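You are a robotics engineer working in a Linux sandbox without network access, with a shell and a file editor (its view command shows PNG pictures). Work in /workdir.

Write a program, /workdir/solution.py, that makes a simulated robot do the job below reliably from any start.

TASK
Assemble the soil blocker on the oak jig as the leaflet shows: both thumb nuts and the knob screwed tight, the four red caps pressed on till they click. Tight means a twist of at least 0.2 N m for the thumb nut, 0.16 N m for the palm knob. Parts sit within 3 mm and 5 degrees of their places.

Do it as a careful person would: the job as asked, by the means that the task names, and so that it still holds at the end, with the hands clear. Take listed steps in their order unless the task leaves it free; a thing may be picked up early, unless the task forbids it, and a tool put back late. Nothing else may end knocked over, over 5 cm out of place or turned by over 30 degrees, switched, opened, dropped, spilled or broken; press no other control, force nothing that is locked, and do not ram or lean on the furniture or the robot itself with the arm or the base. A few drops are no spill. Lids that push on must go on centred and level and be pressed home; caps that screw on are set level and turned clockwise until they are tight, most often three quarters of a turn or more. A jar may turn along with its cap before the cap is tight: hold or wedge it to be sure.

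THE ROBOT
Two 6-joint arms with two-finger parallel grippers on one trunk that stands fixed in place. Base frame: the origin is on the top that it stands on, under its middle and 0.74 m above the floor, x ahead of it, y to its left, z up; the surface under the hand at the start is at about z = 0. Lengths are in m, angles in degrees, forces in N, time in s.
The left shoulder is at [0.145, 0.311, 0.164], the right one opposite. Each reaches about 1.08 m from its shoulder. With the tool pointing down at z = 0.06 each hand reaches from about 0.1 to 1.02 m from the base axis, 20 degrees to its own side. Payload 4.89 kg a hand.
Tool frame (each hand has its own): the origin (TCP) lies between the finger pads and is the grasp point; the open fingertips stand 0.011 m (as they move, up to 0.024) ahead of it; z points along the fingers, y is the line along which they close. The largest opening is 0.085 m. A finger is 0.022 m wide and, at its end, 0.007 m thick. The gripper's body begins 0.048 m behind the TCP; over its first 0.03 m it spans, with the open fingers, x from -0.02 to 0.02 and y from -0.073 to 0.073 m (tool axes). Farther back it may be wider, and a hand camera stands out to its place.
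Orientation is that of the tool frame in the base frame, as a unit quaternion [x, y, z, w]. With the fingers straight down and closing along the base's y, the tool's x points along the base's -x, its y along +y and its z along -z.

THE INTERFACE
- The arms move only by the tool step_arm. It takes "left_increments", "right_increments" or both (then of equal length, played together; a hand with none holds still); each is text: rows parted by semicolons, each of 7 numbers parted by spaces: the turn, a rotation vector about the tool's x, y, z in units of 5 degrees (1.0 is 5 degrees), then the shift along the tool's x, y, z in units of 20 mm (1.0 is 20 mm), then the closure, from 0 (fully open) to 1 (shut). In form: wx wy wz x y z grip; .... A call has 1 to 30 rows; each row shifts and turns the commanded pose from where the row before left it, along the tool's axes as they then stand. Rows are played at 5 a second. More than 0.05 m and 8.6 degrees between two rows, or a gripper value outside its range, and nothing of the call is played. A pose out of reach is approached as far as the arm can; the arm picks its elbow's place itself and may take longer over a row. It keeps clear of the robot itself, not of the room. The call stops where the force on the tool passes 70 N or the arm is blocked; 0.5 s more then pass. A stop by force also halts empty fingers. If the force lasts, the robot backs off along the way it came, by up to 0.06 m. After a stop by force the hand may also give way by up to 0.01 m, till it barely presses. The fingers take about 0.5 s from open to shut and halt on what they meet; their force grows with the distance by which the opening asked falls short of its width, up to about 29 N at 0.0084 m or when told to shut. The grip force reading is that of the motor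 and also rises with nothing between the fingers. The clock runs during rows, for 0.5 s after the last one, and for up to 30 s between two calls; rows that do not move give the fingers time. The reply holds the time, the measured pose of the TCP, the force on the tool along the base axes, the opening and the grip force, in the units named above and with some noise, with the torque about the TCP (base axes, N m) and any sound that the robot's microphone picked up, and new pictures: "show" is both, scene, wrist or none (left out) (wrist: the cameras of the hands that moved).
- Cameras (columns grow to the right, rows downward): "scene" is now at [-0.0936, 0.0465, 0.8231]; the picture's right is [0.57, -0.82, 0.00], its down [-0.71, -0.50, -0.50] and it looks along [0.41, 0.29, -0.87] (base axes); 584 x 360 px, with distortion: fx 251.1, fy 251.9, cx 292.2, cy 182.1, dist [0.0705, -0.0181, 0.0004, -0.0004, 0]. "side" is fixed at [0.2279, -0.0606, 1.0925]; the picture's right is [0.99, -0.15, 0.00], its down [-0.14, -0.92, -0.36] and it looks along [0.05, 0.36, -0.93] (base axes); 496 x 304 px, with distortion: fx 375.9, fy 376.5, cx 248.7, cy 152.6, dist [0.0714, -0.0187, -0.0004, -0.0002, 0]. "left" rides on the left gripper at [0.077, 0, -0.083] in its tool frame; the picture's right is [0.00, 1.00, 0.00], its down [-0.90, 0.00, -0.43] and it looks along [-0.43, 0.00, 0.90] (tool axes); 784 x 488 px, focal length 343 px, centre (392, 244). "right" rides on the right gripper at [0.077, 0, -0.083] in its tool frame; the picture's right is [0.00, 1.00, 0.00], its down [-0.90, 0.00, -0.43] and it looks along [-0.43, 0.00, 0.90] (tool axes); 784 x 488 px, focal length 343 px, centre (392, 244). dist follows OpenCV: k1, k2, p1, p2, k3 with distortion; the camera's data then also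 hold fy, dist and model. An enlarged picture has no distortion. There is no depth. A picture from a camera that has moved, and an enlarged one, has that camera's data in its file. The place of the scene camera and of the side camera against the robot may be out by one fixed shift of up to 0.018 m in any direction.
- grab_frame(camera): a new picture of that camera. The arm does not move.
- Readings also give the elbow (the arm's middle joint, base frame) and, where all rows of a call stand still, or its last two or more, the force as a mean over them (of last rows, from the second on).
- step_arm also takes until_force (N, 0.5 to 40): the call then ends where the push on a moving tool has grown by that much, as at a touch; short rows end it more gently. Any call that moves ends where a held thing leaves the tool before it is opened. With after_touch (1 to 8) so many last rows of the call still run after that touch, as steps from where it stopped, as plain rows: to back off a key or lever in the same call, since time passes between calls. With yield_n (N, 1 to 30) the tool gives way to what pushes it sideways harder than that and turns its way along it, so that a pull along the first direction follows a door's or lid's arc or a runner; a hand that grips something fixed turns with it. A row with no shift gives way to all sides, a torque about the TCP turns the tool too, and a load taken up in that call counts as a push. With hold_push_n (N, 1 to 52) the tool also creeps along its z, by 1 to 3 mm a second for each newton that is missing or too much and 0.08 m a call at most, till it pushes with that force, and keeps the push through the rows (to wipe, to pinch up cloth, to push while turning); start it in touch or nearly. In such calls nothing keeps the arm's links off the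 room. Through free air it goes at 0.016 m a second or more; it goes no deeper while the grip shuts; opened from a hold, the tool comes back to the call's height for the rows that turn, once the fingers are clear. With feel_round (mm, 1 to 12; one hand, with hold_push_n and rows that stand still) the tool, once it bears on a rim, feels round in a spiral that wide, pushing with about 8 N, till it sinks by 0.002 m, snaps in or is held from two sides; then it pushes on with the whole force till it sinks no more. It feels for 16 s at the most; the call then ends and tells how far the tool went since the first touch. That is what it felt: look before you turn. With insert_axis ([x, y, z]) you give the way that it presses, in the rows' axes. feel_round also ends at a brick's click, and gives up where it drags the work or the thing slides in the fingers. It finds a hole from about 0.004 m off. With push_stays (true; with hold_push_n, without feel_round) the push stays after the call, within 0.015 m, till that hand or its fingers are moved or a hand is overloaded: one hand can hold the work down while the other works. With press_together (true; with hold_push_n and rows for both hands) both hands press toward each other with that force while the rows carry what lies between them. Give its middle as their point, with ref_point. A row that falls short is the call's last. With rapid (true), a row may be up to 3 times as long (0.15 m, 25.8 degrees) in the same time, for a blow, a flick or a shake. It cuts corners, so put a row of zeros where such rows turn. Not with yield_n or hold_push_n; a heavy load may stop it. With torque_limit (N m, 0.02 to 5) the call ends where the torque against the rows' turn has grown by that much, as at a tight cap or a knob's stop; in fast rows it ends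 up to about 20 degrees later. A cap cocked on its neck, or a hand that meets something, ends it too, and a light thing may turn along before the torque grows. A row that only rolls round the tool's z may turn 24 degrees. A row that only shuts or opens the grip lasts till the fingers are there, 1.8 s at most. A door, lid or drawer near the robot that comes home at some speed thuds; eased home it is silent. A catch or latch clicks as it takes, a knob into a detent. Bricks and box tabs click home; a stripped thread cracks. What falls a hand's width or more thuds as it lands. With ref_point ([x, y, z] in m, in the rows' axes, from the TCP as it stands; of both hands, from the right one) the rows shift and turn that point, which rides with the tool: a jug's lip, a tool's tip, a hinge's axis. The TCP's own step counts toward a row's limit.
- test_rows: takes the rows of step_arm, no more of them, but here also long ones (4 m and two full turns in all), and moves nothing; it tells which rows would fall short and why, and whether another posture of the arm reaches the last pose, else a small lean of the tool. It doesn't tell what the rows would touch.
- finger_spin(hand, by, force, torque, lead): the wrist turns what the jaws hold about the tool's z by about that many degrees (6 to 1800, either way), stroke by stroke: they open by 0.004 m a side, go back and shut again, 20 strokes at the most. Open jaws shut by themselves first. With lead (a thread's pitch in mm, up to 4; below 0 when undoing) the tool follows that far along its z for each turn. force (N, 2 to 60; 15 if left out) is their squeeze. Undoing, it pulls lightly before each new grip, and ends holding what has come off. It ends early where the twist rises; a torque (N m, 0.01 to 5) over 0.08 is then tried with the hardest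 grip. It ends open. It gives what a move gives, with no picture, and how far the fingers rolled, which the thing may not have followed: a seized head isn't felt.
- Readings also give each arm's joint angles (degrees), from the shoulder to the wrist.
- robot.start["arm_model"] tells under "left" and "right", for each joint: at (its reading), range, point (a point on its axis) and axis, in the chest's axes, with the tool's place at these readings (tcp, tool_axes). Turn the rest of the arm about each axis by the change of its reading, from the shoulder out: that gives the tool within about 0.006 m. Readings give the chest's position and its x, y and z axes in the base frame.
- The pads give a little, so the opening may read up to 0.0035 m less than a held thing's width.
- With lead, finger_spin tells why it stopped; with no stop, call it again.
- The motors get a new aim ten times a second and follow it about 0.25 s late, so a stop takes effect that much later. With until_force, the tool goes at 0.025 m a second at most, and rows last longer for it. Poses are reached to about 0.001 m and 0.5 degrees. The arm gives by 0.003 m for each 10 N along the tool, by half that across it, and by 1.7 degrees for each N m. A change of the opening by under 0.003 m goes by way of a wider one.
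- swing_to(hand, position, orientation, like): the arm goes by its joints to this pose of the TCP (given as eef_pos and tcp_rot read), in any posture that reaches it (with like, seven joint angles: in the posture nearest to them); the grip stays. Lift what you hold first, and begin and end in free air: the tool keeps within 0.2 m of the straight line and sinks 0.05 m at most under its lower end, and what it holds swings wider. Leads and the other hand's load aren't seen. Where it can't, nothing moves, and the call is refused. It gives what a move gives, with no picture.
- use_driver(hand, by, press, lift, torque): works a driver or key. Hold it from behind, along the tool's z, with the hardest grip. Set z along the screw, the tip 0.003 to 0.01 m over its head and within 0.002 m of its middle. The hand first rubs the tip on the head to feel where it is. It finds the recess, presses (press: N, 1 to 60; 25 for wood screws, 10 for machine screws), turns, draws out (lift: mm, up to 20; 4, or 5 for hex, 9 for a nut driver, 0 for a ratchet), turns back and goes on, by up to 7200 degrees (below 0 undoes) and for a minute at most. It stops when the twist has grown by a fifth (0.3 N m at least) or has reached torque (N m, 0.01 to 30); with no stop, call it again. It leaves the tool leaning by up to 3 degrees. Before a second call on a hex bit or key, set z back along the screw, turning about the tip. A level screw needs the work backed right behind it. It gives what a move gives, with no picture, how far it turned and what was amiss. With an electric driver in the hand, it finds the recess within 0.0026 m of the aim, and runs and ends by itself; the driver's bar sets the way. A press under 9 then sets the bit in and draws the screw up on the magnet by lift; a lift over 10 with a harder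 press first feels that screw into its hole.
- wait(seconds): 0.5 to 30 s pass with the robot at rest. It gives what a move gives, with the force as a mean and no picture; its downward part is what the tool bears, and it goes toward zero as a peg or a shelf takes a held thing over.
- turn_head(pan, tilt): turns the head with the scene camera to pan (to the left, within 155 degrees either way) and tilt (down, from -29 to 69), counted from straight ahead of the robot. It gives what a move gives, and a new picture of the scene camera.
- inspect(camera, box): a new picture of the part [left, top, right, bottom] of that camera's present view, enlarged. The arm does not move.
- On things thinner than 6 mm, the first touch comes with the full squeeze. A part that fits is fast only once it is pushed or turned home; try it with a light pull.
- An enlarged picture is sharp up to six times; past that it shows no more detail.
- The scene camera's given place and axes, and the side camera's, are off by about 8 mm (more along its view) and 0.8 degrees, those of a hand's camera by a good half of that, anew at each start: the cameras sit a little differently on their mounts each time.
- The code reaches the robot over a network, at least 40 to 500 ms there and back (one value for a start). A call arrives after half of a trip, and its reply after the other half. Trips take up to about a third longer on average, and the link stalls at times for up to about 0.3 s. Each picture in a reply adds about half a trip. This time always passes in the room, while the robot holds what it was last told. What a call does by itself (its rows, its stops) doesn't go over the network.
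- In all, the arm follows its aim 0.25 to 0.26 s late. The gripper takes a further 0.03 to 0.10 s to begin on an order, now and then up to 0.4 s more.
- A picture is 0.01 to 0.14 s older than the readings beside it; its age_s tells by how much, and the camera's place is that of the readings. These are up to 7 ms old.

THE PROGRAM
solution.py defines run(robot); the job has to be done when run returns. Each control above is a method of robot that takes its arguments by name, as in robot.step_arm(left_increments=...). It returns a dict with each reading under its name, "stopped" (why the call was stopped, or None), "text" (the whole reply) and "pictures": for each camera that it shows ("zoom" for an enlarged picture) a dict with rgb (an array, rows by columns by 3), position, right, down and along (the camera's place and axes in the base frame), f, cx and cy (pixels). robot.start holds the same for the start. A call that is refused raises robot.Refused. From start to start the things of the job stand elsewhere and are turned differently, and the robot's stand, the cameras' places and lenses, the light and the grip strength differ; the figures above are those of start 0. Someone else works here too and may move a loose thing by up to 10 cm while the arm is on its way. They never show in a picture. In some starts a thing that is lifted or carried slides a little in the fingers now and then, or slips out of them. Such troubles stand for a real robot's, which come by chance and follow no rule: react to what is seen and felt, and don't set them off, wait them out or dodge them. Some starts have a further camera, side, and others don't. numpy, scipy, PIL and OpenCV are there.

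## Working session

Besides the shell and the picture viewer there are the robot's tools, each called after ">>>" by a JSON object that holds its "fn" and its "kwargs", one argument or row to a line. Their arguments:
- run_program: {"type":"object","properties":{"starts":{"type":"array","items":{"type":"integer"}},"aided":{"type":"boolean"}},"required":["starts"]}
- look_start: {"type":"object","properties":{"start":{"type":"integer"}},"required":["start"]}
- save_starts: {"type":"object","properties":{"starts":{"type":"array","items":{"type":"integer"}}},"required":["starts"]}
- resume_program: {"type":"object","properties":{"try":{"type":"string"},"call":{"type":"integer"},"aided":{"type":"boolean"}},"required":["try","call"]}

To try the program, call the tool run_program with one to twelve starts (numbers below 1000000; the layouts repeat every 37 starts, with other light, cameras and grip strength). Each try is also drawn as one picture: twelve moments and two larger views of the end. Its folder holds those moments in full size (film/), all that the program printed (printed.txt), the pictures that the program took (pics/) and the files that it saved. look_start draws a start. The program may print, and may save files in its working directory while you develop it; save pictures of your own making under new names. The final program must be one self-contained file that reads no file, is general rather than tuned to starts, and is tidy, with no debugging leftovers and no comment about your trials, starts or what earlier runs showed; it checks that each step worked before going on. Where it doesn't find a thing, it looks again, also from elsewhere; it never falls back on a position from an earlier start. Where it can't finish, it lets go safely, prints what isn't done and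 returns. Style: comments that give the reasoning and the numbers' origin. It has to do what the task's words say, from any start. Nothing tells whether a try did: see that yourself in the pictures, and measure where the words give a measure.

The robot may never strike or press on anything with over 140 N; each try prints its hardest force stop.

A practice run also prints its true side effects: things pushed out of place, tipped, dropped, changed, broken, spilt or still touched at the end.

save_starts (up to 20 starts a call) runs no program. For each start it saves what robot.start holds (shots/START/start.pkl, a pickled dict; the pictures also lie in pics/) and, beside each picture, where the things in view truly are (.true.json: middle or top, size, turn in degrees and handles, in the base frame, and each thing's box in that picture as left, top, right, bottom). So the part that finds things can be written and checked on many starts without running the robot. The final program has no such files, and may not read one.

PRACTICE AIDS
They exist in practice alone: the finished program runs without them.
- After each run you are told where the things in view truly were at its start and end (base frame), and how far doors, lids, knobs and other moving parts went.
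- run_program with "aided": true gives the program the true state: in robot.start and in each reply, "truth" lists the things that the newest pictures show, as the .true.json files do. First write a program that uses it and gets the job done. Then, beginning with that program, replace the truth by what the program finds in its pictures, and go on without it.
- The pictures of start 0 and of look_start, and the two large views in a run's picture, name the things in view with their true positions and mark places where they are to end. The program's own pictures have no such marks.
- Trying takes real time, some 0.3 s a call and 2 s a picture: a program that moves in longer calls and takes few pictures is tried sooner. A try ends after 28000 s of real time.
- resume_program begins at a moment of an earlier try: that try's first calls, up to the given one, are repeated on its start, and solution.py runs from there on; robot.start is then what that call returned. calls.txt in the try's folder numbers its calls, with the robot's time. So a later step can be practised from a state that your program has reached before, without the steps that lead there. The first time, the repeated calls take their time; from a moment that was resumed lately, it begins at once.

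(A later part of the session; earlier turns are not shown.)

```bash
cd /workdir && cat src/f_hand.py src/g_parts.py src/h_plan.py
```

```text
# -------------------------------------------------------------------- hand
class Dropped(Exception):
    """The held part has left the fingers."""


class Setback(Exception):
    """One try at a step failed; another may still work."""


class Hand:
    """The left hand: moves to poses, feels, and takes calibrated pictures."""

    def __init__(self, robot):
        self.robot = robot
        self.mount = np.zeros(6)
        self.bias = np.zeros(3)  # where the camera's data put the TCP, less its reading
        self.load = None         # the held thing, with its pose in the tool frame
        self.clicked = False
        self.read(robot.start)
        self.aim = self.pose     # the commanded pose, which rows count from
        self.closure = 1 - min(self.width / FULL_OPEN, 1)

    def read(self, reply):
        self.pose = Pose(reply["left_eef_pos"] + self.bias,
                         Rot.from_quat(reply["left_tcp_rot"]).as_matrix())
        self.force = np.array(reply.get("left_mean force", reply["left_contact_force"]))
        self.moment = np.array(reply["left_moment"])
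        self.width = float(np.clip(reply["left_width"], 0, FULL_OPEN))
        self.stopped = reply["stopped"]
        self.clicked |= any(line.startswith("heard") and ("snap" in line or "click" in line)
                            for line in reply["text"].splitlines())

    def rows(self, path):
        """The text for (pose, closure) points, and the poses that it commands."""
        rows, aims = [], [self.aim]
        for pose, closure in path:
            # The robot rounds rows to 0.01 degrees and 0.1 mm. Rounding
            # here lets each row make up what the one before it lost.
            step = aims[-1].inv() @ pose
            turn = Rot.from_matrix(step.R).as_rotvec(degrees=True).round(2)
            shift = step.p.round(4)
            rows.append(" ".join(f"{v:.4f}" for v in (*turn / 5, *shift / 0.02, closure)))
            aims.append(aims[-1] @ Pose(shift, Rot.from_rotvec(turn, degrees=True).as_matrix()))
        return ";".join(rows), aims

    def play(self, path, still=0, **options):
        """Go through (pose, closure) points, one row each. False if stopped early."""
        path = list(path) + [path[-1]] * still
        while path:
            rows, aims = self.rows(path[:30])
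            least = max(self.width - 0.004, 0.003)  # without the part, the pads may still meet a rod
            self.read(self.robot.step_arm(left_increments=rows, **options))
            self.aim = self.command_left(aims) if self.stopped else aims[-1]
            self.closure = path[:30][-1][1]
            path = [] if self.stopped else path[30:]
            if self.load and (self.width < least or "left the tool" in (self.stopped or "")):
                self.load = None
                raise Dropped()
        return not self.stopped

    def command_left(self, poses):
        """A stop by torque leaves the command at the measured pose; any other
        leaves it on the path, as far as the tool got."""
        if "torque" in self.stopped:
            return self.pose
        fine = [between(a, b, t) for a, b in zip(poses, poses[1:]) for t in np.linspace(0, 1, 21)]
        return min(fine, key=lambda q: np.linalg.norm(q.p - self.pose.p)
                   + 0.1 * np.linalg.norm(turn_between(q.R, self.pose.R)))

    def reaches(self, goal):
        """Whether the robot itself says that it can come down to this pose."""
        above = goal.shifted(0.06 * UP)
        poses = line(self.aim, above, step=1.0, turn=120.0)[1:-1] + [above, goal]
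        rows, _ = self.rows([(pose, self.closure) for pose in poses])
        return "every row is in reach" in self.robot.test_rows(left_increments=rows)["text"]

    def move(self, goal, step=0.035):
        self.follow(line(self.aim, goal, step))

    def follow(self, poses):
        """Go through the poses in free air."""
        goal = poses[-1]
        self.play([(pose, self.closure) for pose in poses], still=1)
        # The joints stick by about 1 mm and 0.1 degrees; a larger gap means
        # that the command is no longer where it was thought to be.
        if (np.linalg.norm(self.pose.p - self.aim.p) > 0.003
                or np.linalg.norm(turn_between(self.pose.R, self.aim.R)) > 0.007):
            self.aim = self.pose
        if (np.linalg.norm(self.pose.p - goal.p) > 0.01
                or np.linalg.norm(turn_between(self.pose.R, goal.R)) > 0.05):
            raise Setback(f"the hand did not get to its goal ({self.stopped or 'out of reach'})")

    def settle(self, goal, within, tip=(0, 0, 0), length=0.0):
        """Go to the goal till a tool point, and all within `length` of it, is
        no more than `within` beside its place.

        The joints stick by about half a millimetre, anew after each move, and
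        keep that error on the way straight down. So the hand bobs until the
        error happens to be small, and takes only part of it for a lasting one.
        """
        self.move(goal, step=0.015)
        for _ in range(10):
            miss = goal.at(*tip) - self.pose.at(*tip)
            twist = turn_between(self.pose.R, goal.R)[2]
            if np.hypot(*miss[:2]) + length * abs(twist) < within:
                break
            aim = self.aim.shifted(0.4 * miss * [1, 1, 0])
            if length * abs(twist) > within / 2:
                aim = aim.turned(aim.at(*tip), spin(0.4 * twist))
            if np.linalg.norm(aim.p - goal.p) > 0.004:
                break  # something holds the hand; it is not to be forced
            self.play([(aim.shifted(0.004 * UP), self.closure), (aim, self.closure)])

    def feel(self, way, force, step=0.003):
        """Shift by `way` until the push grows by `force`. True if it did."""
        count = max(1, int(np.ceil(np.linalg.norm(way) / step)))
        poses = [self.aim.shifted(way * (k + 1) / count) for k in range(count)]
        return not self.play([(pose, self.closure) for pose in poses], until_force=force)

    def lower_to(self, height, force, step=0.003):
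        """Go straight down till the TCP is at this height or the push grows by `force`."""
        return self.feel(UP * (height - self.pose.p[2]), force, step)

    def open_to(self, width):
        self.load = None
        self.play([(self.aim, 1 - width / FULL_OPEN)])

    def shut(self):
        self.play([(self.aim, 1.0)], still=1)

    def look(self):
        picture = self.robot.grab_frame(camera="left")["pictures"]["left"]
        return View(picture, self.width, self.mount)

    def look_at(self, points):
        """An enlarged picture of these points, with 12 mm of room round them."""
        seen = (self.pose @ CAMERA @ mount_pose(self.mount)).inv().carry(points)
        depth = np.maximum(seen[:, 2:], 0.05)
        low, high = (PICTURE / 2 + FOCAL_LENGTH * (seen[:, :2] + room) / depth for room in (-0.012, 0.012))
        low, high = low.min(0).clip(0, PICTURE), high.max(0).clip(0, PICTURE)
        half = PICTURE / 2 * np.clip(((high - low) / PICTURE).max(), 1 / 6, 1)  # sharp up to 6 times
        if half[0] > 0.45 * PICTURE[0]:
            return self.look()
        middle = np.clip((low + high) / 2, half, PICTURE - half)
        box = [int(v) for v in (*(middle - half), *(middle + half))]
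        return View(self.robot.inspect(camera="left", box=box)["pictures"]["zoom"], self.width, self.mount)


# ------------------------------------------------------------------- parts
@dataclass(eq=False)
class Part:
    """How a kind of part is handled. Heights are of its foot over the bench, in m."""
    shape: Shape
    count: int
    rest: float               # on its stand
    gates: tuple              # where it meets the tips or the rim that it has to pass
    seat: float               # in the finished blocker
    width: float              # between the pads
    opening: float            # of the fingers, to go round it
    release: float            # of the fingers, to leave it among the rods
    spots: tuple              # where the pads may hold it, best first
    sink: float               # how far the pads reach below that spot
    lean: float               # of the tool against its axis, by choice
    play: float               # how true the hand is set for it: half of what its seat allows
    lies: tuple = ()          # tilts at which it can also rest (degrees); it is laid down at the first
    reversible: bool = False  # the same upside down
    thread: float = 0.0       # how far it screws down from where it first rests
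    pitch: float = 0.0
    turning: float = 0.0      # the tool's lean while it screws it down
    tight: float = 0.0        # the twist that the task asks for (N m)


RIM, STUD_TIP, ROD_TOP = 0.095, 0.125, 0.1995
# In the leaflet's order. A lean of 25 degrees has the camera looking straight
# down; 45 keeps the hand clear of the rod next to a nut. The guide bar is held
# off its middle so that the camera passes beyond the last rod.
PARTS = [
    Part(MOULD, 1, rest=0.0, gates=(0.066,), seat=0.020, width=0.054, opening=0.085, release=0.075,
         spots=((0, 0, 0.064),), sink=0.011, lean=10, play=0.001),
    Part(EJECTOR, 4, rest=0.006, gates=(RIM - 0.010,), seat=0.058, width=0.008, opening=0.036, release=0.026,
         spots=((0, 0, 0.123), (0, 0, 0.075)), sink=0.014, lean=25, play=0.0007, lies=(98.7, 23)),
    Part(GUIDE_BAR, 1, rest=0.014, gates=(ROD_TOP, STUD_TIP), seat=0.105, width=0.024, opening=0.034,
         release=0.032, spots=((-PITCH * MM, 0, 0.005),), sink=0.0045, lean=0, play=0.0009, reversible=True),
    Part(NUT, 2, rest=0.008, gates=(STUD_TIP,), seat=0.115, width=0.025, opening=0.04, release=0.033,
         spots=((0, 0, 0.007), (0, 0, 0.013)), sink=0.005, lean=45, play=0.0004, lies=(90,), reversible=True,
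         thread=0.006, pitch=0.001, turning=80, tight=0.2),
    Part(SPRING, 4, rest=0.008, gates=(ROD_TOP,), seat=0.115, width=0.0143, opening=0.03, release=0.026,
         spots=((0, 0, 0.05), (0, 0, 0.033)), sink=0.014, lean=25, play=0.0006, lies=(90,), reversible=True),
    Part(PRESS_BAR, 1, rest=0.014, gates=(ROD_TOP,), seat=0.180, width=0.024, opening=0.034, release=0.034,
         spots=((0, 0, 0.005),), sink=0.0045, lean=10, play=0.0008),
    Part(CAP, 4, rest=0.008, gates=(ROD_TOP,), seat=0.191, width=0.0157, opening=0.03, release=0.023,
         spots=((0, 0, 0.007), (0, 0, 0.013)), sink=0.0045, lean=25, play=0.0004, lies=(90, 180)),
    Part(KNOB, 1, rest=0.0, gates=(0.202,), seat=0.190, width=0.0415, opening=0.06, release=0.052,
         spots=((0, 0, 0.036),), sink=0.009, lean=25, play=0.0004, lies=(90, 71, 180),
         thread=0.0077, pitch=0.00125, turning=25, tight=0.16),
]
PART = {part.shape: part for part in PARTS}


def lying(shape, tilt, floor):
    """The shape's pose when it rests on a level floor at this tilt."""
    pose = Pose([0, 0, 0], Rot.from_euler("x", tilt, degrees=True).as_matrix())
    return pose.at_height(floor - pose.carry(shape.corners)[:, 2].min())


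def twins(shape, pose, step=15, reversible=False):
    """The poses in which the shape is the same as at `pose`."""
    over = Pose(2 * shape.middle * UP, np.diag([1, -1, -1]))
    for pose in [pose, pose @ over][:1 + reversible]:
        first = 0.0
        if not shape.period:  # count from where its y is level, or along the base's y
            first = np.arctan2(pose.R[2, 1], pose.R[2, 0]) if 10 < pose.tilt < 170 else -pose.yaw
        for turn in np.radians(np.arange(0, 360, shape.period or step)):
            yield pose @ Pose([0, 0, 0], spin(first + turn))


def poses_about(point, part, bench):
    """The ways in which a part may rest that looks like a round lump at this point."""
    shape, poses = part.shape, []
    for tilt in (0, *part.lies):
        lie = lying(shape, tilt, 0)
        # The rod of a standing ejector mirrors the wood; only its plate shows.
        centre = lie.at(0, 0, 0.011) if shape is EJECTOR else lie.at(*shape.middle)
        if shape.size < 0.06 or tilt < 45 and shape.period != 180:
            for yaw in np.arange(0, 360 if tilt % 180 else shape.period or 1, 20):
                pose = Pose(point, spin(np.radians(yaw))) @ lie.shifted(-centre)
                poses.append(pose.at_height(max(pose.p[2], bench + lie.p[2])))
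    return poses


def recognise(part, guesses, views, among, bench):
    """The pose near one of the guesses at which the part fits the views best, and its quality."""
    shape = part.shape

    def trial(guess, slack, reach=0.004):
        pose, quality = fit(shape, guess, views, slack, reach, among=among)
        skin = pose.carry(shape.skin)
        if (np.isnan(quality) or skin[:, 2].min() < bench - 0.005
                or any((other.gap(skin) < -0.002).mean() > 0.2 for other in among if other.shape is not JIG)):
            return pose, 0.0
        # A few edges fit by chance, so most of the part has to be in the pictures.
        return pose, quality * min(np.mean([view.shows(skin) for view in views]) / 0.7, 1)

    pose, _ = max((trial(guess, (6, 6, 6, 10, 10, 10), 0.008 if shape.size > 0.06 else 0.004)
                   for guess in guesses), key=lambda f: f[1])
    rolls = np.radians((0, 10, -10, 20, -20) if shape is EJECTOR else (0,))
    pose, quality = max((trial(pose @ Pose([0, 0, 0], spin(roll)), (4, 4, 4, 5, 5, 5)) for roll in rolls),
                        key=lambda f: f[1])
    # A tilt that moves its far end by under 3.5 mm is more likely the fit's error.
    error = min((pose.tilt - tilt for tilt in (0, *part.lies, 180)), key=abs)
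    if shape.size < 0.1 and abs(np.radians(error)) * shape.size < 0.0035:
        turn = Rot.from_rotvec(np.radians(error) * unit(np.cross(pose.R[:, 2], UP)))
        return trial(pose.turned(pose.at(*shape.middle), turn.as_matrix()), (3, 3, 3, 0, 0, 3))
    return pose, quality


# ---------------------------------------------------------------- planning
SAG = 0.02   # room under a load, for it to slide in the fingers
WALL = 0.74  # behind the bench


def wrist_joints(tool, spare=0.0):
    """Middles of the wrist's housings, or None where the arm is within `spare`
    degrees of a place where it is not to go.

    The lengths are those of robot.start["arm_model"].
    """
    wrist = tool.at(0, 0, -0.242)
    x, y, _ = wrist - ARM_BASE
    heading = np.arctan2(y, x) + np.arcsin(0.134 / max(np.hypot(x, y), 0.134))
    left = spin(heading)[:, 1]
    across = np.cross(tool.R[:, 2], left)
    link = unit(across)
    roll = np.arctan2(np.cross(link, tool.R[:, 0]) @ tool.R[:, 2], -link @ tool.R[:, 0])
    joints = np.array([wrist, wrist - 0.1 * link, wrist - 0.1 * link + 0.127 * left])
    # Past a heading of 51 degrees the shoulder's housing meets the blocker.
    # The last joint ends at 175 degrees, the arm at 0.82 m, and the wrist
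    # loses a freedom where the tool points across the arm.
    arc = np.radians(spare) * 0.4
    allowed = (np.degrees(heading) < 48.5 - spare and np.degrees(abs(roll)) < 170 - spare
               and np.linalg.norm(across) > np.sin(np.radians(20 + spare))
               and np.linalg.norm(joints[2] - ARM_BASE) < 0.8 - arc and joints[:, 0].max() < WALL - 0.065 - arc)
    return joints if allowed else None


class Room:
    """What the hand has to stay clear of, as points on its surfaces."""

    def __init__(self, things, floor=-np.inf):
        points = np.vstack([thing.skin for thing in things])
        self.points = points[points[:, 2] > floor + 0.002]

    def lift(self, tool, opening, margin, floor, load=None):
        """How far the hand must rise from `tool` to be over the floor, and by
        `margin` over or beside all else. Where it need not, it can come
        straight down to that pose."""
        joints = wrist_joints(tool)
        if joints is None:
            return np.inf
        reach = np.maximum((0.06 + margin) ** 2 - cdist(self.points[:, :2], joints[:, :2], "sqeuclidean"), 0)
        needs = [floor + 0.06 - joints[:, 2].min(),
                 (self.points[:, 2:] + np.sqrt(reach) - joints[:, 2])[reach > 0].max(initial=-1)]
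        pieces = [(tool, piece) for piece in fingers(round(opening, 3)) + HAND_BODY]
        if load:
            pieces += [((tool @ load.pose).shifted(-SAG * UP), piece) for piece in load.shape.solids]
        for pose, piece in pieces:
            corners = pose.carry(piece.hull.points)
            low, high = corners.min(0) - margin, corners.max(0) + margin
            near = self.points[((self.points[:, :2] > low[:2]) & (self.points[:, :2] < high[:2])).all(1)]
            enters, leaves = piece.cut(pose.inv().carry(near), pose.R[2], margin)
            needs += [floor - corners[:, 2].min(), -enters[enters < leaves].min(initial=1)]
        return max(needs)

    def squeeze(self, tool, opening, floor, spare):
        """The cost of the nearness of things to the hand; infinite under 1 mm."""
        if wrist_joints(tool, spare) is None or self.lift(tool, opening, 0.001, floor) > 0:
            return np.inf
        return next((cost for margin, cost in ((0.005, 0), (0.003, 4))
                     if self.lift(tool, opening, margin, floor) <= 0), 12)

    def route(self, stops, opening, floor, load):
        """Tool poses through the stops and over all things between; None if the arm can't."""
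        poses = stops[:1] + [pose for a, b in zip(stops, stops[1:])
                             for pose in line(a, b.at_height(a.p[2]), step=0.025)]
        # The margin is half a row's step and more; it grows from what there is at the ends.
        from_end = cdist([pose.p[:2] for pose in poses], [stops[0].p[:2], stops[-1].p[:2]]).min(1)
        turned = cdist([angles(pose.R) for pose in poses], [angles(stops[0].R), angles(stops[-1].R)]).min(1)
        margins = np.minimum(0.003 + from_end / 2 + turned * MM, 0.015)
        needs = np.array([pose.p[2] + self.lift(pose, opening, margin, floor, load)
                          for pose, margin in zip(poses, margins)])
        if needs.max() > 0.5:
            return None
        # A part is carried no higher than it has to be, so that it cannot fall
        # far; the empty hand stays high. Either climbs 30 mm a row.
        needs = np.maximum(needs, (min if load else max)(stops[0].p[2], stops[-1].p[2]))
        apart = abs(np.subtract.outer(*[np.arange(len(poses))] * 2))
        heights = (needs - 0.03 * np.maximum(apart - 1, 0)).max(1)
        poses = [pose.at_height(z) for pose, z in zip(poses, heights)]
        return line(stops[0], poses[0], step=0.025) + poses[1:] + line(poses[-1], stops[-1], step=0.025)


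def grip_pose(spot, axes, width, sink):
    """Tool pose with `spot` between the pads, whose lowest corner is `sink` below it."""
    downward = unit(-axes[2] * [1, 0, 1])  # in the plane of the pads
    # At a lean the pads' corner goes under the spot; they are 22 mm wide.
    across = 0.011 * np.clip(2 * downward[0], -1, 1)
    sink -= (0.011 - abs(across)) * abs(downward[0])
    # Leaning more than 45 degrees, the corner has to go past it as well.
    forward = np.cross([0, -np.sign(downward[0]), 0], downward)
    past = 0.011 * np.clip((0.707 - downward[2]) / 0.45, 0, 1)
    return Pose(spot + axes @ (sink * downward + past * forward - [across, 0, fingertip(width)]), axes)


@dataclass
class Grip:
    tool: Pose  # where the hand shuts
    held: Pose  # the part in the tool frame, once the pads have squared it up
    spot: tuple
    opening: float
    kind: tuple  # grips of one kind hold the part alike


def alike(a, b):
    """Whether two grips bring the fingers down in about the same places."""
    return (np.linalg.norm(a.tool.p - b.tool.p) < 0.02 and abs(a.tool.R[:, 1] @ b.tool.R[:, 1]) > 0.9
            and (a.opening, a.kind[-1]) == (b.opening, b.kind[-1]))


def cheapest(options, extra, possible):
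    """Of (cost, option) pairs the best possible one, with its cost. The added
    cost extra(option) is slow to work out, so it is asked only where it matters."""
    best, least = None, np.inf
    for cost, option in sorted(options, key=lambda pair: pair[0]):
        if cost >= least:
            break
        cost += extra(option)
        if cost < least and possible(option):
            best, least = option, cost
    return best, least


def awkwardness(axes, most_lean=62):
    """The cost of a tool's attitude. Past these leans its camera or its body
    is lower than the fingertips."""
    yaw, roll, lean = angles(axes)
    if abs(roll) > 32 or not -48 < lean < most_lean:
        return np.inf
    return 0.1 * abs(yaw) + 1.5 * abs(roll) + 0.5 * max(abs(lean) - 45, 0)


def choose_seat(part, held, seats, things, floor, reaches, spare=1):
    """The best of the seats and their twins for a part held like this, and its cost."""
    room = Room(things)
    options = [(awkwardness(twin.R @ held.R.T, most_lean=95), twin)
               for seat in seats for twin in twins(part.shape, seat, step=10)]
    return cheapest(options, lambda seat: room.squeeze(seat @ held.inv(), part.release, floor, spare),
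                    lambda seat: reaches(seat @ held.inv()))


def grips(part, thing, floor, firm):
    """The ways to take hold of the thing, each with its cost."""
    leans = {part.lean, part.lean + 10, *range(-135, 136, 15)}
    # A bar that lies close by the mould needs the knuckles rolled away from it,
    # and an ejector's round rod can be held askew to its square plate.
    rolls = range(-12, 13, 3) if part.shape.period == 180 else (0,)
    skews = range(0, 90, 15) if part.shape is EJECTOR else (0,)
    # Next to something else the fingers open less. To move the part
    # to a better place, they may also stop just above the spot.
    manners = [(0, part.opening, part.sink), (15, part.width + 0.005, part.sink),
               (60, part.width + 0.005, -min(0.003, part.width / 5))][:2 if firm else 3]
    for twin in twins(part.shape, thing.pose, reversible=part.reversible):
        for (rank, spot), lean, roll, skew in itertools.product(enumerate(part.spots), leans, rolls, skews):
            axes, point = twin.R @ down(skew, lean), twin.at(*spot)
            turn = Rot.from_rotvec(np.radians(roll) * twin.R[:, 0]).as_matrix()
            overhang = np.linalg.norm((point - thing.middle)[:2])  # its weight twists it in the pads
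            cost = (awkwardness(turn @ axes) + 0.5 * abs(lean - part.lean) + 15 * rank + 10 * bool(skew)
                    + 500 * overhang)
            # The lower fingertip stays just over what the thing rests on.
            depth = point[2] - floor - 0.0007 - abs((turn @ axes)[2, 1]) * (part.width / 2 + 0.008)
            for extra, opening, sink in manners if cost < np.inf and depth > -0.003 else ():
                tool = grip_pose(point, axes, part.width, min(sink, depth))
                yield cost + extra, Grip(tool.turned(point, turn), tool.inv() @ twin, spot, opening,
                                         (rank, lean, skew, sink))


def choose_grip(part, thing, seats, things, bench, reaches, failed=(), firm=True):
    """The best grip from which the thing can go to one of the seats, unlike the failed ones."""
    floor = max(thing.corners[:, 2].min(), bench)
    others = [other for other in things if other is not thing]
    room, onward = Room(things, floor), {}
    options = [(cost + 50 * sum(alike(grip, other) for other in failed), grip)
               for cost, grip in grips(part, thing, floor, firm)]

    def trouble(grip):
        if grip.kind in onward and onward[grip.kind][0] is None:
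            return np.inf
        cost = room.squeeze(grip.tool, grip.opening, floor, spare=2)
        if cost < np.inf and grip.kind not in onward:
            onward[grip.kind] = choose_seat(part, grip.held, seats, others, bench, reaches, spare=4)
        if cost == np.inf or onward[grip.kind][0] is None:
            return np.inf
        seat, later = onward[grip.kind]
        return cost + later + 0.04 * abs(angles(seat.R @ grip.held.R.T) - angles(grip.tool.R))[0]

    return cheapest(options, trouble, lambda grip: reaches(grip.tool))[0]


def vantage(point, distance, yaw, lean):
    """Tool pose that has the point just above the picture's middle, clear of the fingers."""
    axes = down(yaw, lean)
    return Pose(point - axes @ CAMERA.at(0, -0.05 * distance, distance), axes)
```

```bash
cd /workdir && sed -n 1,330p src/i_job.py
```

```text
# --------------------------------------------------------------------- job
# TCP place, yaw and lean. They cover the bench, from angles that differ enough
# to calibrate the camera's mount, with the fingertips over the ejectors' rods.
SURVEY = [((0.545, 0.50, 0.24), 0, 25), ((0.38, 0.47, 0.22), 0, 15), ((0.40, 0.44, 0.24), 80, 0),
          ((0.40, 0.42, 0.24), 165, -10), ((0.46, 0.27, 0.26), 90, 15), ((0.52, 0.24, 0.26), 0, 25),
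          ((0.28, 0.15, 0.20), 0, 10), ((0.30, 0.17, 0.22), -90, 10), ((0.40, 0.36, 0.24), -90, 5)]
# Yaw and lean for looks at one place from several sides, best first.
SIDES = [(0, 25), (-80, 0), (80, 0), (0, 0), (-80, 45), (60, 45), (0, 50), (-40, 25), (40, 25)]
MIDWAY = Pose([0.42, 0.28, 0.3], down(0))  # where the wrist is free to turn either way
HEADROOM = 0.055  # kept over the bench on the way; the parts' stands and pegs are lower
NUDGES = [(0, 0), (0, 0), (1, 0), (-1, 0), (0, 1), (0, -1), (1.5, 1.5), (-1.5, -1.5), (1.5, -1.5), (-1.5, 1.5)]


class Stuck(Exception):
    """Trying again would not help."""


class Job:
    def __init__(self, robot):
        self.robot, self.hand = robot, Hand(robot)
        self.bench, self.jig, self.backdrop = 0.0, None, None
        self.stands = []
        self.loose = {part: [] for part in PARTS}
        self.fitted = {part: [] for part in PARTS}
        self.done = {part: 0 for part in PARTS}
        self.spare = None      # where the mould stood: a free place on the bench
        self.last_seen = None  # where a part was when it went missing
        self.failed = []       # grips that did not work on the present part

    def things(self, but=None):
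        known = itertools.chain([EASEL, self.jig], *self.fitted.values(), *self.loose.values())
        return [thing for thing in known if thing and thing is not but]

    def obstacles(self, but=None):
        return self.things(but) + self.stands

    # ---- going about

    def travel(self, goal):
        hand, room = self.hand, Room(self.things())
        for stops in ([hand.aim, goal], [hand.aim, MIDWAY, goal]):
            poses = room.route(stops, hand.width, self.bench + HEADROOM, hand.load)
            if poses:
                return hand.follow(poses)
        raise Setback("there is no clear way for the arm")

    def stand_to_look(self, pose):
        """Go to the pose, or as far over it as things require. False if the arm can't."""
        rise = max(Room(self.things()).lift(pose, self.hand.width, 0.015, self.bench + HEADROOM), 0)
        if rise > 0.15 or wrist_joints(pose, spare=2) is None or not self.hand.reaches(pose.shifted(rise * UP)):
            return False
        self.travel(pose.shifted(rise * UP))
        return True

    def looks_at(self, point, distance, count, take):
        """Pictures of a place from `count` sides, each made by take()."""
        views = []
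        for side in SIDES:
            if len(views) < count and self.stand_to_look(vantage(point, distance, *side)):
                views.append(take())
        return views

    # ---- finding things

    def survey(self):
        """Calibrate the camera, and find the bench's height, the jig and the parts."""
        hand, views, offsets = self.hand, [], []
        # The right arm cannot reach the jig; it moves 0.29 m out of the left one's way.
        self.robot.step_arm(right_increments=";".join(["0 0 0 0.5 -2 0 0"] * 7))
        for place, yaw, lean in SURVEY:
            hand.move(Pose(place, down(yaw, lean)))
            views.append(hand.look())
            offsets.append(views[-1].tool.p - hand.pose.p)
        hand.mount, specks = calibrate_mount(views)
        hand.bias = np.mean(offsets, axis=0)
        hand.aim, hand.pose = hand.aim.shifted(hand.bias), hand.pose.shifted(hand.bias)
        for view in views:
            view.set_mount(hand.mount)
        # The bench is the level that most specks lie on.
        heights = specks[:, 2]
        level = max(heights, key=lambda z: (abs(heights - z) < 0.001).sum())
        self.bench = np.median(heights[abs(heights - level) < 0.002])
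        for more in ([], *SIDES[1:3]):
            if more and self.stand_to_look(vantage(np.array([0.3, 0.4, 0]), 0.4, *more)):
                views.append(hand.look())
            found = self.spot(JIG, [lying(JIG, 0, self.bench)], views, BENCH, 1, level=True)
            if found:
                break
        else:
            raise Setback("the jig was not found")
        self.jig = found[0]
        self.jig.pose = Pose([*self.jig.pose.p[:2], self.bench],
                             spin(np.pi / 2 + wrap(self.jig.pose.yaw - np.pi / 2, np.pi)))
        self.take_stock(views, BENCH)
        self.backdrop = Backdrop(views, self.things(), self.bench)
        self.place_stands()

    def place_stands(self):
        """The stands look like the bench, but the parts on them tell where they are."""
        middle = {shape: np.mean([thing.pose.p for thing in self.loose[part]], axis=0)
                  for shape, part in PART.items() if not self.missing(part)}
        places = []
        if CAP in middle and SPRING in middle:
            along = middle[SPRING] - middle[CAP]
            places.append((TRAY, middle[CAP], np.arctan2(along[1], along[0])))
        if EJECTOR in middle:
            places.append((RACK, middle[EJECTOR], self.loose[PART[EJECTOR]][0].pose.yaw))
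        if GUIDE_BAR in middle and PRESS_BAR in middle:
            places.append((TRESTLE, (middle[GUIDE_BAR] + middle[PRESS_BAR]) / 2,
                           self.loose[PART[GUIDE_BAR]][0].pose.yaw))
        self.stands = [Thing(shape, Pose(p, spin(yaw)).at_height(self.bench)) for shape, p, yaw in places]

    def spot(self, shape, lies, views, area, count, level):
        """Up to `count` things of this shape in the views, where no known thing is."""
        slack = (4, 4, 3, 0, 0, 4) if level else (4, 4, 5, 5, 5, 5)
        known, found = self.things(), []

        def free(thing):
            return all((other.gap(thing.skin) < 0.001).mean() < 0.3 for other in known + found)

        guesses = [pose for lie in lies for _, pose in scan(shape, lie, views, area, count + 9)
                   if free(Thing(shape, pose))]
        fits = [fit(shape, pose, views, slack, among=known) for pose in guesses]
        for pose, _ in sorted((f for f in fits if f[1] > SEEN), key=lambda f: -f[1]):
            if len(found) < count and free(Thing(shape, pose)):
                found.append(Thing(shape, pose))
        return found

    def missing(self, part):
        return part.count - len(self.fitted[part]) - len(self.loose[part])

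    def take_stock(self, views, area):
        """Forget the parts that have gone from the area, and look for missing ones on their stands."""
        def gone(thing):
            inside = all(low < at < high for at, (low, high) in zip(thing.middle, area))
            return inside and fit(thing.shape, thing.pose, views, (2, 2, 2, 1, 1, 2),
                                  among=self.things(but=thing))[1] < 0.7 * thing.sure

        for things in self.loose.values():
            things[:] = [thing for thing in things if not gone(thing)]
        for part in PARTS:
            if self.missing(part):
                lie = lying(part.shape, 0, self.bench + part.rest)
                self.loose[part] += self.spot(part.shape, [lie], views, area, self.missing(part), level=True)

    def examine(self, part, thing, lump=None, earlier=()):
        """Fix all six freedoms of a thing from close by, and make it the next to be
        taken. False if it is not there. With a lump, its pose is not known yet."""
        shape, hand, loose = part.shape, self.hand, self.loose[part]
        loose[:] = [thing] + [other for other in loose if other is not thing]
        frame = thing.corners if lump is None else lump.mean(0) + shape.size * block(1.5, 1.5, -0.7, 0.7)
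        views = self.looks_at(thing.middle, 0.16 + shape.size / 3, 3, lambda: hand.look_at(frame))
        guesses, among = [thing.pose], self.things(but=thing)
        if lump is not None:
            guesses += poses_about(lump.mean(0), part, self.bench)
            if shape.size > 0.06:
                lies = [lying(shape, tilt, 0) for tilt in (0, *part.lies)]
                guesses += self.backdrop.fill(lump, shape, lies, [*earlier, *views], among)
        thing.pose, quality = recognise(part, guesses, views, among, self.bench) if views else (None, 0)
        thing.sure = np.clip(0.65 * quality, FAINT, SEEN)
        if quality < 1.25 * FAINT:
            loose.remove(thing)
        return thing in loose

    def find(self, part, views, area):
        """Whether one more such part is found in these views of the area."""
        shape, before = part.shape, list(self.loose[part])
        self.take_stock(views, area)
        if any(self.examine(part, thing) for thing in list(self.loose[part]) if thing not in before):
            return True
        # The views carve out a lump about twice as large as the part.
        volume = 2 * sum(piece.hull.volume for piece in shape.solids) / VOXEL ** 3
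        lumps = sorted(self.backdrop.lumps(views, self.things()), key=lambda lump: abs(np.log(len(lump) / volume)))
        for lump in lumps[:3]:
            # Till more is known, the hand keeps clear of it as if it stood upright.
            upright = Pose([*lump.mean(0)[:2], max(lump[:, 2].min() - 0.01, self.bench)])
            if self.examine(part, Thing(shape, upright), lump, views):
                return True
        # What lies on or before the blocker stands out from no plain wood; its edges may show it.
        floors = [0, 0.008, 0.015, 0.02]
        if area is not BENCH and self.jig.gap(self.last_seen[None] * [1, 1, 0])[0] < 0.08:
            floors += [RIM if self.fitted[PART[MOULD]] else 0.066]
            floors += [PART[bar].seat + 0.01 for bar in (GUIDE_BAR, PRESS_BAR) if self.fitted[PART[bar]]]
        lies = [lying(shape, tilt, self.bench + floor) for tilt in (0, *part.lies) for floor in floors]
        return any(self.examine(part, thing) for thing in self.spot(shape, lies, views, area, 3, level=False))

    def search(self, part):
        """Look for a missing part: round where it was last, then over the whole bench."""
        hand, views = self.hand, []
        if self.last_seen is not None:
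            area = [(max(low, at - 0.17), min(high, at + 0.17)) for at, (low, high) in zip(self.last_seen, BENCH)]
            views += self.looks_at(np.r_[np.mean(area, axis=1), self.bench], 0.33, 4, hand.look)
            found, self.last_seen = views and self.find(part, views, area), None
            if found:
                return
        for turn in (0, -40):  # the second round looks behind what hid it in the first
            views = views[:4] + [hand.look() for place, yaw, lean in SURVEY
                                 if self.stand_to_look(Pose(place, down(yaw + turn, lean)))]
            if self.find(part, views, BENCH) or self.loose[part]:
                return
        raise Stuck(f"a {part.shape.name} is nowhere to be seen")

    # ---- taking hold

    def goals(self, part, thing, seat):
        """Lists of poses that a thing could go to next, best first: its seat, or the
        spare place, upright or lying so that the next grip gets it further."""
        onward = [seat]
        yield onward
        for tilt in (0, *part.lies[:1]):
            there = [Thing(part.shape, pose) for pose in self.spare_seats(part, tilt, thing)]
            poses = [laid.pose for laid in there if choose_grip(
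                part, laid, onward, self.obstacles(but=thing) + [laid], self.bench, self.hand.reaches)]
            yield poses
            onward = onward + poses

    def take(self, part, seat):
        """Pick up a loose part so that it can go to the seat."""
        for _ in range(6):
            if not self.loose[part] or self.last_seen is not None:
                self.search(part)
            thing = self.loose[part][0]
            for seats in self.goals(part, thing, seat):
                grip = seats and choose_grip(part, thing, seats, self.obstacles(), self.bench,
                                             self.hand.reaches, self.failed, firm=seat in seats)
                if grip:
                    break
            else:  # taking the others first may make room, and a new look may help
                self.loose[part].append(self.loose[part].pop(0))
                if len(self.loose[part]) == 1:
                    self.lose(part, thing)
                raise Setback("it lies where the hand cannot take it")
            if self.close_in(part, thing, grip) and self.pick(part, thing, grip):
                if seat in seats:
                    return grip
                self.set_down(part, seats)
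        raise Setback("it could not be brought into the hand")

    def close_in(self, part, thing, grip):
        """Hover over the grip and look again. False if the grip has to be planned anew."""
        hand = self.hand
        hand.open_to(grip.opening)
        self.travel(grip.tool.shifted(max(0.035, 0.35 * part.shape.size) * UP))
        pose, quality = fit(part.shape, thing.pose, [hand.look_at(thing.corners)],
                            (4, 4, 0.1, 0.3, 0.3, 4), among=self.things(but=thing))
        if not quality > thing.sure:
            self.lose(part, thing)
            return False
        change = pose @ thing.pose.inv()
        moved = np.linalg.norm(change.carry(thing.corners) - thing.corners, axis=1).max()
        thing.pose, grip.tool = pose, change @ grip.tool
        return moved < 0.002

    def lose(self, part, thing):
        self.loose[part].remove(thing)
        self.last_seen = thing.middle

    def pick(self, part, thing, grip):
        """Grip and lift the thing. False if it slid and was put back."""
        hand = self.hand
        hand.settle(grip.tool.shifted((part.sink + 0.014) * UP), within=0.0008)
        hand.lower_to(grip.tool.p[2], force=5)
        if hand.pose.p[2] < grip.tool.p[2] + 0.002:
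            hand.shut()
        # The pads give, so the opening reads up to 3.5 mm under the part's width.
        if not -0.0035 < hand.width - part.width < 0.002:
            hand.open_to(grip.opening)
            hand.move(hand.aim.shifted(0.04 * UP), step=0.015)
            self.failed.append(grip)
            self.lose(part, thing)
            raise Setback("the fingers did not get round it")
        self.loose[part].remove(thing)
        # The pads centre the part; along them it stays where it was.
        spot = grip.held.at(*grip.spot)
        miss = hand.pose.R.T @ (grip.tool.at(*spot) - hand.pose.at(*spot))
        grip.held = grip.held.shifted(miss * [1, 0, 1])
        hand.load = Thing(part.shape, grip.held)
        if part.shape is MOULD and self.spare is None:
            self.spare = Pose(thing.pose.p, spin(thing.pose.yaw)).at_height(0)
        hand.move(hand.aim.shifted(0.03 * UP), step=0.012)
        if self.still_held(part, grip):
            return True
        hand.lower_to(grip.tool.p[2], force=3)
        self.failed.append(grip)
        self.put_by(part, thing)
        return False

    def still_held(self, part, grip):
        """See how the part sits in the fingers now. False if it has to be gripped anew."""
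        hand, load = self.hand, self.hand.load
        view = hand.look_at(hand.pose.carry(load.corners))
        pivot = grip.held.at(*grip.spot)
        # Between flat pads it can slide along them, swing about their normal and
        # spin. One picture shows a small slide's depth or a small part's swing poorly.
        swings = (0, 7, -7, 15, -15) if load.shape.size > 0.1 else (0,)
        slides = [slide for slide in (0, 0.007, 0.013, 0.019, 0.026) if slide < load.shape.size / 2]

        def refit(slide, swing):
            held = grip.held.turned(pivot, Rot.from_euler("y", swing, degrees=True).as_matrix())
            pose = (view.tool @ held).shifted(-slide * UP)
            return fit(load.shape, pose, [view], (2, 0.3, 2 if slide else 0.1, 0.3, 3 if swings[1:] else 0.1, 3),
                       frame=Pose(pose.at(*grip.spot), pose.R))

        pose, quality = refit(0, 0)
        if not quality > 0.85:
            tries = [refit(*change) for change in itertools.product(slides, swings)]
            pose, quality = max([(pose, quality + 0.12)] + tries, key=lambda f: np.nan_to_num(f[1]))
        if quality < FAINT + 0.12:
            return False
        load.pose = view.tool.inv() @ pose
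        return (np.linalg.norm(load.pose.at(*grip.spot) - pivot) < max(0.004, 0.9 * part.sink)
                and np.degrees(np.linalg.norm(turn_between(load.pose.R, grip.held.R))) < 6)

    # ---- putting down

    def spare_seats(self, part, tilt, but=None):
        """The ways to lay a part at this tilt on or by the spare place, clear of all else."""
        if self.spare is None:
            return []
        # The pads are wider than a cap: when it is laid on its side, their corners touch first.
        lie = lying(part.shape, tilt, self.bench + 0.009 * (part.shape is CAP and tilt > 0))
        lie = lie.shifted(-lie.at(*part.shape.middle) * [1, 1, 0])
        obstacles, seats = self.obstacles(but), []
        for yaw in np.radians(np.arange(0, 360 if tilt else part.shape.period or 1, 45)):
            for shift in itertools.product((0, 0.07, -0.07), (0, 0.03, -0.03), (0,)):
                pose = self.spare @ Pose(shift, spin(yaw)) @ lie
                skin = pose.carry(part.shape.skin)
                beyond = skin[(abs(self.spare.inv().carry(skin)[:, :2]) > (0.14, 0.035)).any(1)]
                if self.backdrop.plain_under(beyond) and all(other.gap(skin).min() > 0.006 for other in obstacles):
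                    seats.append(pose)
```

```bash
cd /workdir && sed -n 331,620p src/i_job.py
```

```text
                    break
        return seats

    def set_down(self, part, seats):
        """Put the held part on the bench by touch and let go of it there."""
        hand = self.hand
        load = hand.load
        seat, _ = choose_seat(part, load.pose, seats, self.obstacles(), self.bench, hand.reaches)
        if seat is None:  # as it hangs, in line with the spare place
            hanging = hand.aim @ load.pose
            turn = wrap(self.spare.yaw - hanging.yaw, np.pi) * (part.shape.period == 180)
            seat = Pose(self.spare.p, spin(turn) @ hanging.R) @ Pose(-part.shape.middle)
            seat = seat.shifted((self.bench - seat.carry(load.shape.corners)[:, 2].min()) * UP)
        tool = seat @ load.pose.inv()
        self.travel(tool.shifted(HEADROOM * UP))
        hand.lower_to(tool.p[2] - 0.005, force=3)
        self.put_by(part, Thing(part.shape, hand.pose @ load.pose))

    def put_by(self, part, thing):
        """Let go of a thing on the bench, and see how it has come to rest."""
        middle = thing.middle
        self.leave(part)
        if not self.examine(part, thing):
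            self.last_seen = middle

    def leave(self, part):
        hand = self.hand
        hand.open_to(part.release)
        hand.move(hand.aim.shifted(0.03 * UP), step=0.012)

    def insert(self, part, grip, seat):
        """Carry the held part to its seat and lower it till it rests there."""
        hand = self.hand
        resting = seat.p[2] + part.thread
        gates = [self.bench + gate + 0.004 for gate in part.gates]
        twin, _ = choose_seat(part, hand.load.pose, [seat], self.things(), self.bench, hand.reaches)
        if twin is None:
            raise Setback("the hand cannot bring it to its seat")
        self.travel(twin.at_height(gates[0] + SAG) @ hand.load.pose.inv())
        for nudge in NUDGES:
            if not self.still_held(part, grip):
                raise Setback("it has slid in the fingers")
            held = hand.load.pose
            try:
                if self.thread_on(part, twin.shifted(np.r_[nudge, 0] * MM), gates, resting):
                    return Thing(part.shape, (hand.pose @ held).at_height(resting))
            except Dropped:  # from here it may well fall onto its seat, which is checked next
                return Thing(part.shape, twin.at_height(resting))
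            hand.move(hand.aim.shifted((gates[0] + 0.006 - hand.pose.at(*held.p)[2]) * UP), step=0.01)
        raise Setback("it does not go onto its seat")

    def thread_on(self, part, aim, gates, resting):
        """Lower the held part past the gates. False if it is caught on the way."""
        hand, held = self.hand, self.hand.load.pose
        length = part.shape.size / 2 if part.shape.period == 180 else 0.0
        for gate, below in zip(gates, gates[1:] + [resting - 0.006]):
            hand.settle(aim.at_height(gate) @ held.inv(), part.play, held.p, length)
            if hand.lower_to((aim.at_height(below) @ held.inv()).p[2], force=4,
                             step=0.0015 if part.thread else 0.003):
                # What is caught at a gate stops at least 4 mm too high.
                return (hand.pose.at(*held.p)[2] < min(resting + 0.004, (resting + gates[-1] - 0.004) / 2)
                        or part.shape is CAP and hand.clicked)
        return part.shape is CAP and hand.clicked

    # ---- the assembly

    def measure(self, shape, pose, slack, but=None):
        """The pose of something on the jig, seen from above it; None if it is not there."""
        thing = Thing(shape, pose)
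        over = vantage(self.jig.pose.at(0, 0, 0.12), 0.26, *SIDES[0])
        for stand in [over] + [vantage(thing.middle, 0.2 + shape.size / 3, *side) for side in SIDES[:3]]:
            if np.linalg.norm(stand.p - self.hand.aim.p) < 0.001 or self.stand_to_look(stand):
                among = [] if shape is ROD else self.things(but)
                found, quality = fit(shape, pose, [self.hand.look_at(thing.corners)], slack, among=among)
                if quality > SEEN:
                    return found
        return None

    def remeasure(self, thing):
        """Follow a fitted part's play on the jig. False if it cannot be seen there."""
        level = Pose(thing.pose.p, spin(thing.pose.yaw))
        pose = self.measure(thing.shape, level, (2, 2, 0.3, 0, 0, 2), but=thing)
        thing.pose = pose.at_height(level.p[2]) if pose else level
        return pose is not None

    def rod(self, k):
        """Where the tip of the k-th rod is; the rods have 1 to 2 mm of play."""
        ejector = self.fitted[PART[EJECTOR]][k]
        pose = self.measure(ROD, ejector.pose, (2, 2, 0.3, 0, 0, 0))
        if pose:
            ejector.pose = Pose([*pose.p[:2], ejector.pose.p[2]], ejector.pose.R)
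        return ejector.pose.p

    def seat(self, part, k):
        """Where the k-th part of this kind belongs, measured on what it goes onto."""
        shape, height = part.shape, self.bench + part.seat
        if shape is MOULD:
            return self.jig.pose.at_height(height)
        if shape in (SPRING, CAP):
            return Pose(self.rod(k)).at_height(height)
        if shape is PRESS_BAR:
            tips = np.array([self.rod(i) for i in range(4)])
            along = CELLS @ tips
            return Pose(tips.mean(0), spin(np.arctan2(along[1], along[0]))).at_height(height)
        base = self.fitted[PART[PRESS_BAR if shape is KNOB else MOULD]][0]
        self.remeasure(base)
        frame = Pose(base.pose.p, spin(self.jig.pose.yaw + wrap(base.pose.yaw - self.jig.pose.yaw, np.pi)))
        along = {EJECTOR: CELLS, NUT: (STUD, -STUD)}.get(shape, (0,))[k] * MM
        return Pose(frame.at(along, 0, 0), frame.R).at_height(height)

    def fit_part(self, part, k):
        """Bring the k-th part of this kind onto its seat and let go of it."""
        hand = self.hand
        seat = self.seat(part, k)
        grip = self.take(part, seat)
        hand.clicked = False
        self.fitted[part].append(self.insert(part, grip, seat))
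        if part.shape is CAP and hand.load and not hand.clicked:
            hand.feel(-0.008 * UP, force=12, step=0.001)  # the fingers hold it up to 17 N
        self.leave(part)

    def press_home(self, cap):
        """Press on a cap with the shut fingertips till it clicks or is all the way down."""
        hand = self.hand
        hand.shut()
        top = cap.pose.at(0, 0, 0.015)
        tool = Pose(top + fingertip(0) * UP, down(0))
        tool = next((t for t in (grip_pose(top, down(yaw, lean), 0, 0) for lean in (0, 15, 30) for yaw in (-90, 0))
                     if wrist_joints(t) is not None), tool)
        self.travel(tool.shifted(0.02 * UP))
        hand.lower_to(tool.p[2] - 0.008, force=25, step=0.002)
        home = hand.clicked or hand.pose.p[2] < tool.p[2] + 0.0015
        hand.move(hand.aim.shifted(0.03 * UP), step=0.012)
        if not home:
            raise Setback("it does not click")

    def strokes(self, part, thing):
        """The lean, and the first and last yaw, of the widest turning stroke
        that the rods leave room for."""
        room = Room(self.things(but=thing))
        point = thing.pose.at_height(self.bench + part.seat).at(*part.spots[0])

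        def tool(yaw, lean):
            return grip_pose(point, down(yaw, lean), part.width, part.sink)

        for margin, lean in itertools.product((0.002, 0.001), (part.turning, part.turning + 10)):
            yaws = np.arange(-90, 61, 3)
            free = [wrist_joints(tool(yaw, lean), spare=0.5) is not None
                    and room.lift(tool(yaw, lean), part.release, margin, 0) <= 0 for yaw in yaws]
            arcs = [yaws[list(run)] for clear, run in itertools.groupby(range(len(yaws)), free.__getitem__) if clear]
            arc = list(max(arcs, key=len, default=[]))
            for end in (0, -1):
                while arc and not self.hand.reaches(tool(arc[end], lean)):
                    del arc[end]
            # The nut has eight flats, and only they give the pads enough hold:
            # a stroke of over 45 degrees always meets a pair.
            if arc and arc[-1] - arc[0] > 47:
                return lean, arc[-1], arc[0]
        raise Setback("there is no room to turn it")

    def tighten(self, part, thing):
        """Screw the part down stroke by stroke, till the wrist feels that it is tight."""
        hand = self.hand
        lean, first, last = self.strokes(part, thing)
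        centre, seat = thing.pose.p.copy(), self.bench + part.seat
        ajar = 1 - part.release / FULL_OPEN

        def tool(yaw):
            point = centre + part.spots[0] - part.pitch * (first - yaw) / 360 * UP
            return grip_pose(point, down(yaw, lean), part.width, part.sink)

        def arc(end, step, closure):
            start = angles(hand.aim.R)[0]
            yaws = np.linspace(start, end, int(np.ceil(abs(end - start) / step)) + 1)[1:]
            return [(tool(yaw), closure) for yaw in yaws]

        def twist():
            return hand.moment[2] + np.cross(hand.pose.p - centre, hand.force)[2]

        def recentre():
            # The stud's push on the pads shows where the true axis is: the arm gives 0.15 mm a newton.
            normal = hand.pose.R[:, 1]
            centre[:2] += 0.00007 * (hand.force @ normal) * normal[:2]

        hand.open_to(part.release)
        middle = tool((first + last) / 2)
        self.travel(middle.shifted((part.sink + 0.02) * UP))
        if hand.lower_to(middle.p[2], force=5):
            hand.move(hand.aim.shifted(0.03 * UP), step=0.012)
            raise Setback("the fingers did not get round it")
        peaks, tight = [0.0], False
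        while not tight and len(peaks) < (part.thread / part.pitch + 4) * 360 / (first - last) + 8:
            hand.play([(hand.aim, ajar)] + arc(first, 8, ajar))
            hand.shut()
            if abs(hand.width - part.width) > 0.004:
                break
            recentre()
            running = peaks[-1] < 0.6 * part.tight
            if running and hand.play(arc(last, 7, 1.0), still=2, torque_limit=0.8 * part.tight):
                twists = [twist()]
            else:  # once it rises the twist is read at rest, every 3 degrees
                twists = [0.0]
                for row in arc(last, 3, 1.0):
                    hand.play([row], still=2)
                    twists.append(twist())
                    if twists[-1] > 1.5 * part.tight:
                        break
            peaks.append(max(twists))
            # A reading errs by 0.02 N m. Where the pads slip at little over what
            # is asked, it takes more strokes to be sure of having passed it.
            tight = any(sum(peak > share * part.tight for peak in peaks) >= count
                        for count, share in ((2, 1.35), (4, 1.2), (8, 1.1)))
            recentre()
            centre[2] = max(seat, centre[2] - part.pitch * (first - angles(hand.aim.R)[0]) / 360)
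        self.leave(part)
        thing.pose = Pose(centre, thing.pose.R)
        if not tight:
            raise Setback("it does not get tight")

    def step(self, part, k):
        """One part, from its stand to fast on the blocker."""
        hand, fitted = self.hand, self.fitted[part]
        if len(fitted) == k:
            self.fit_part(part, k)
        thing = fitted[k]
        if part.shape is EJECTOR:
            there = self.measure(ROD, thing.pose, (2, 2, 0.3, 0, 0, 0))
        else:
            there = self.remeasure(thing)
        if not there:
            self.last_seen = fitted.pop().middle
            raise Setback("it is not on its seat")
        if part.thread:
            self.tighten(part, thing)
        if part.shape is CAP and not hand.clicked:
            self.press_home(thing)

    def attempt(self, part, k):
        """One try at a step; after a setback the hand is left empty and clear."""
        hand = self.hand
        try:
            try:
                self.step(part, k)
                return True
            except Setback as setback:
                print(f"{part.shape.name} {k + 1}: {setback}")
                if hand.load:
                    self.set_down(part, self.spare_seats(part, 0))
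        except Dropped:
            print(f"{part.shape.name} {k + 1}: it slipped from the fingers")
            if len(self.fitted[part]) == k:
                self.last_seen = hand.pose.p
            self.leave(part)
        return False

    def assemble(self):
        self.survey()
        for part in PARTS:
            for k in range(self.done[part], part.count):
                self.failed = []
                if not any(self.attempt(part, k) for _ in range(8)):
                    raise Stuck(f"eight tries at {part.shape.name} {k + 1} have failed")
                self.done[part] += 1

    def stand_clear(self):
        """Lower whatever is still held till it rests on something, let go and rise."""
        hand = self.hand
        if hand.load:
            load, hand.load = hand.load, None
            hand.feel((self.bench - 0.005 - hand.pose.carry(load.corners)[:, 2].min()) * UP, force=3)
        hand.open_to(min(hand.width + 0.01, FULL_OPEN))
        hand.play([(pose, hand.closure) for pose in line(hand.aim, hand.aim.at_height(0.34), step=0.015)])


def run(robot):
    job = Job(robot)
    try:
        job.assemble()
    except (Stuck, Setback, robot.Refused) as reason:
        print(f"stopped: {reason}")
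    finally:
        job.stand_clear()
        for part in PARTS:
            if job.done[part] < part.count:
                print(f"not done: {part.count - job.done[part]} x {part.shape.name}")
```

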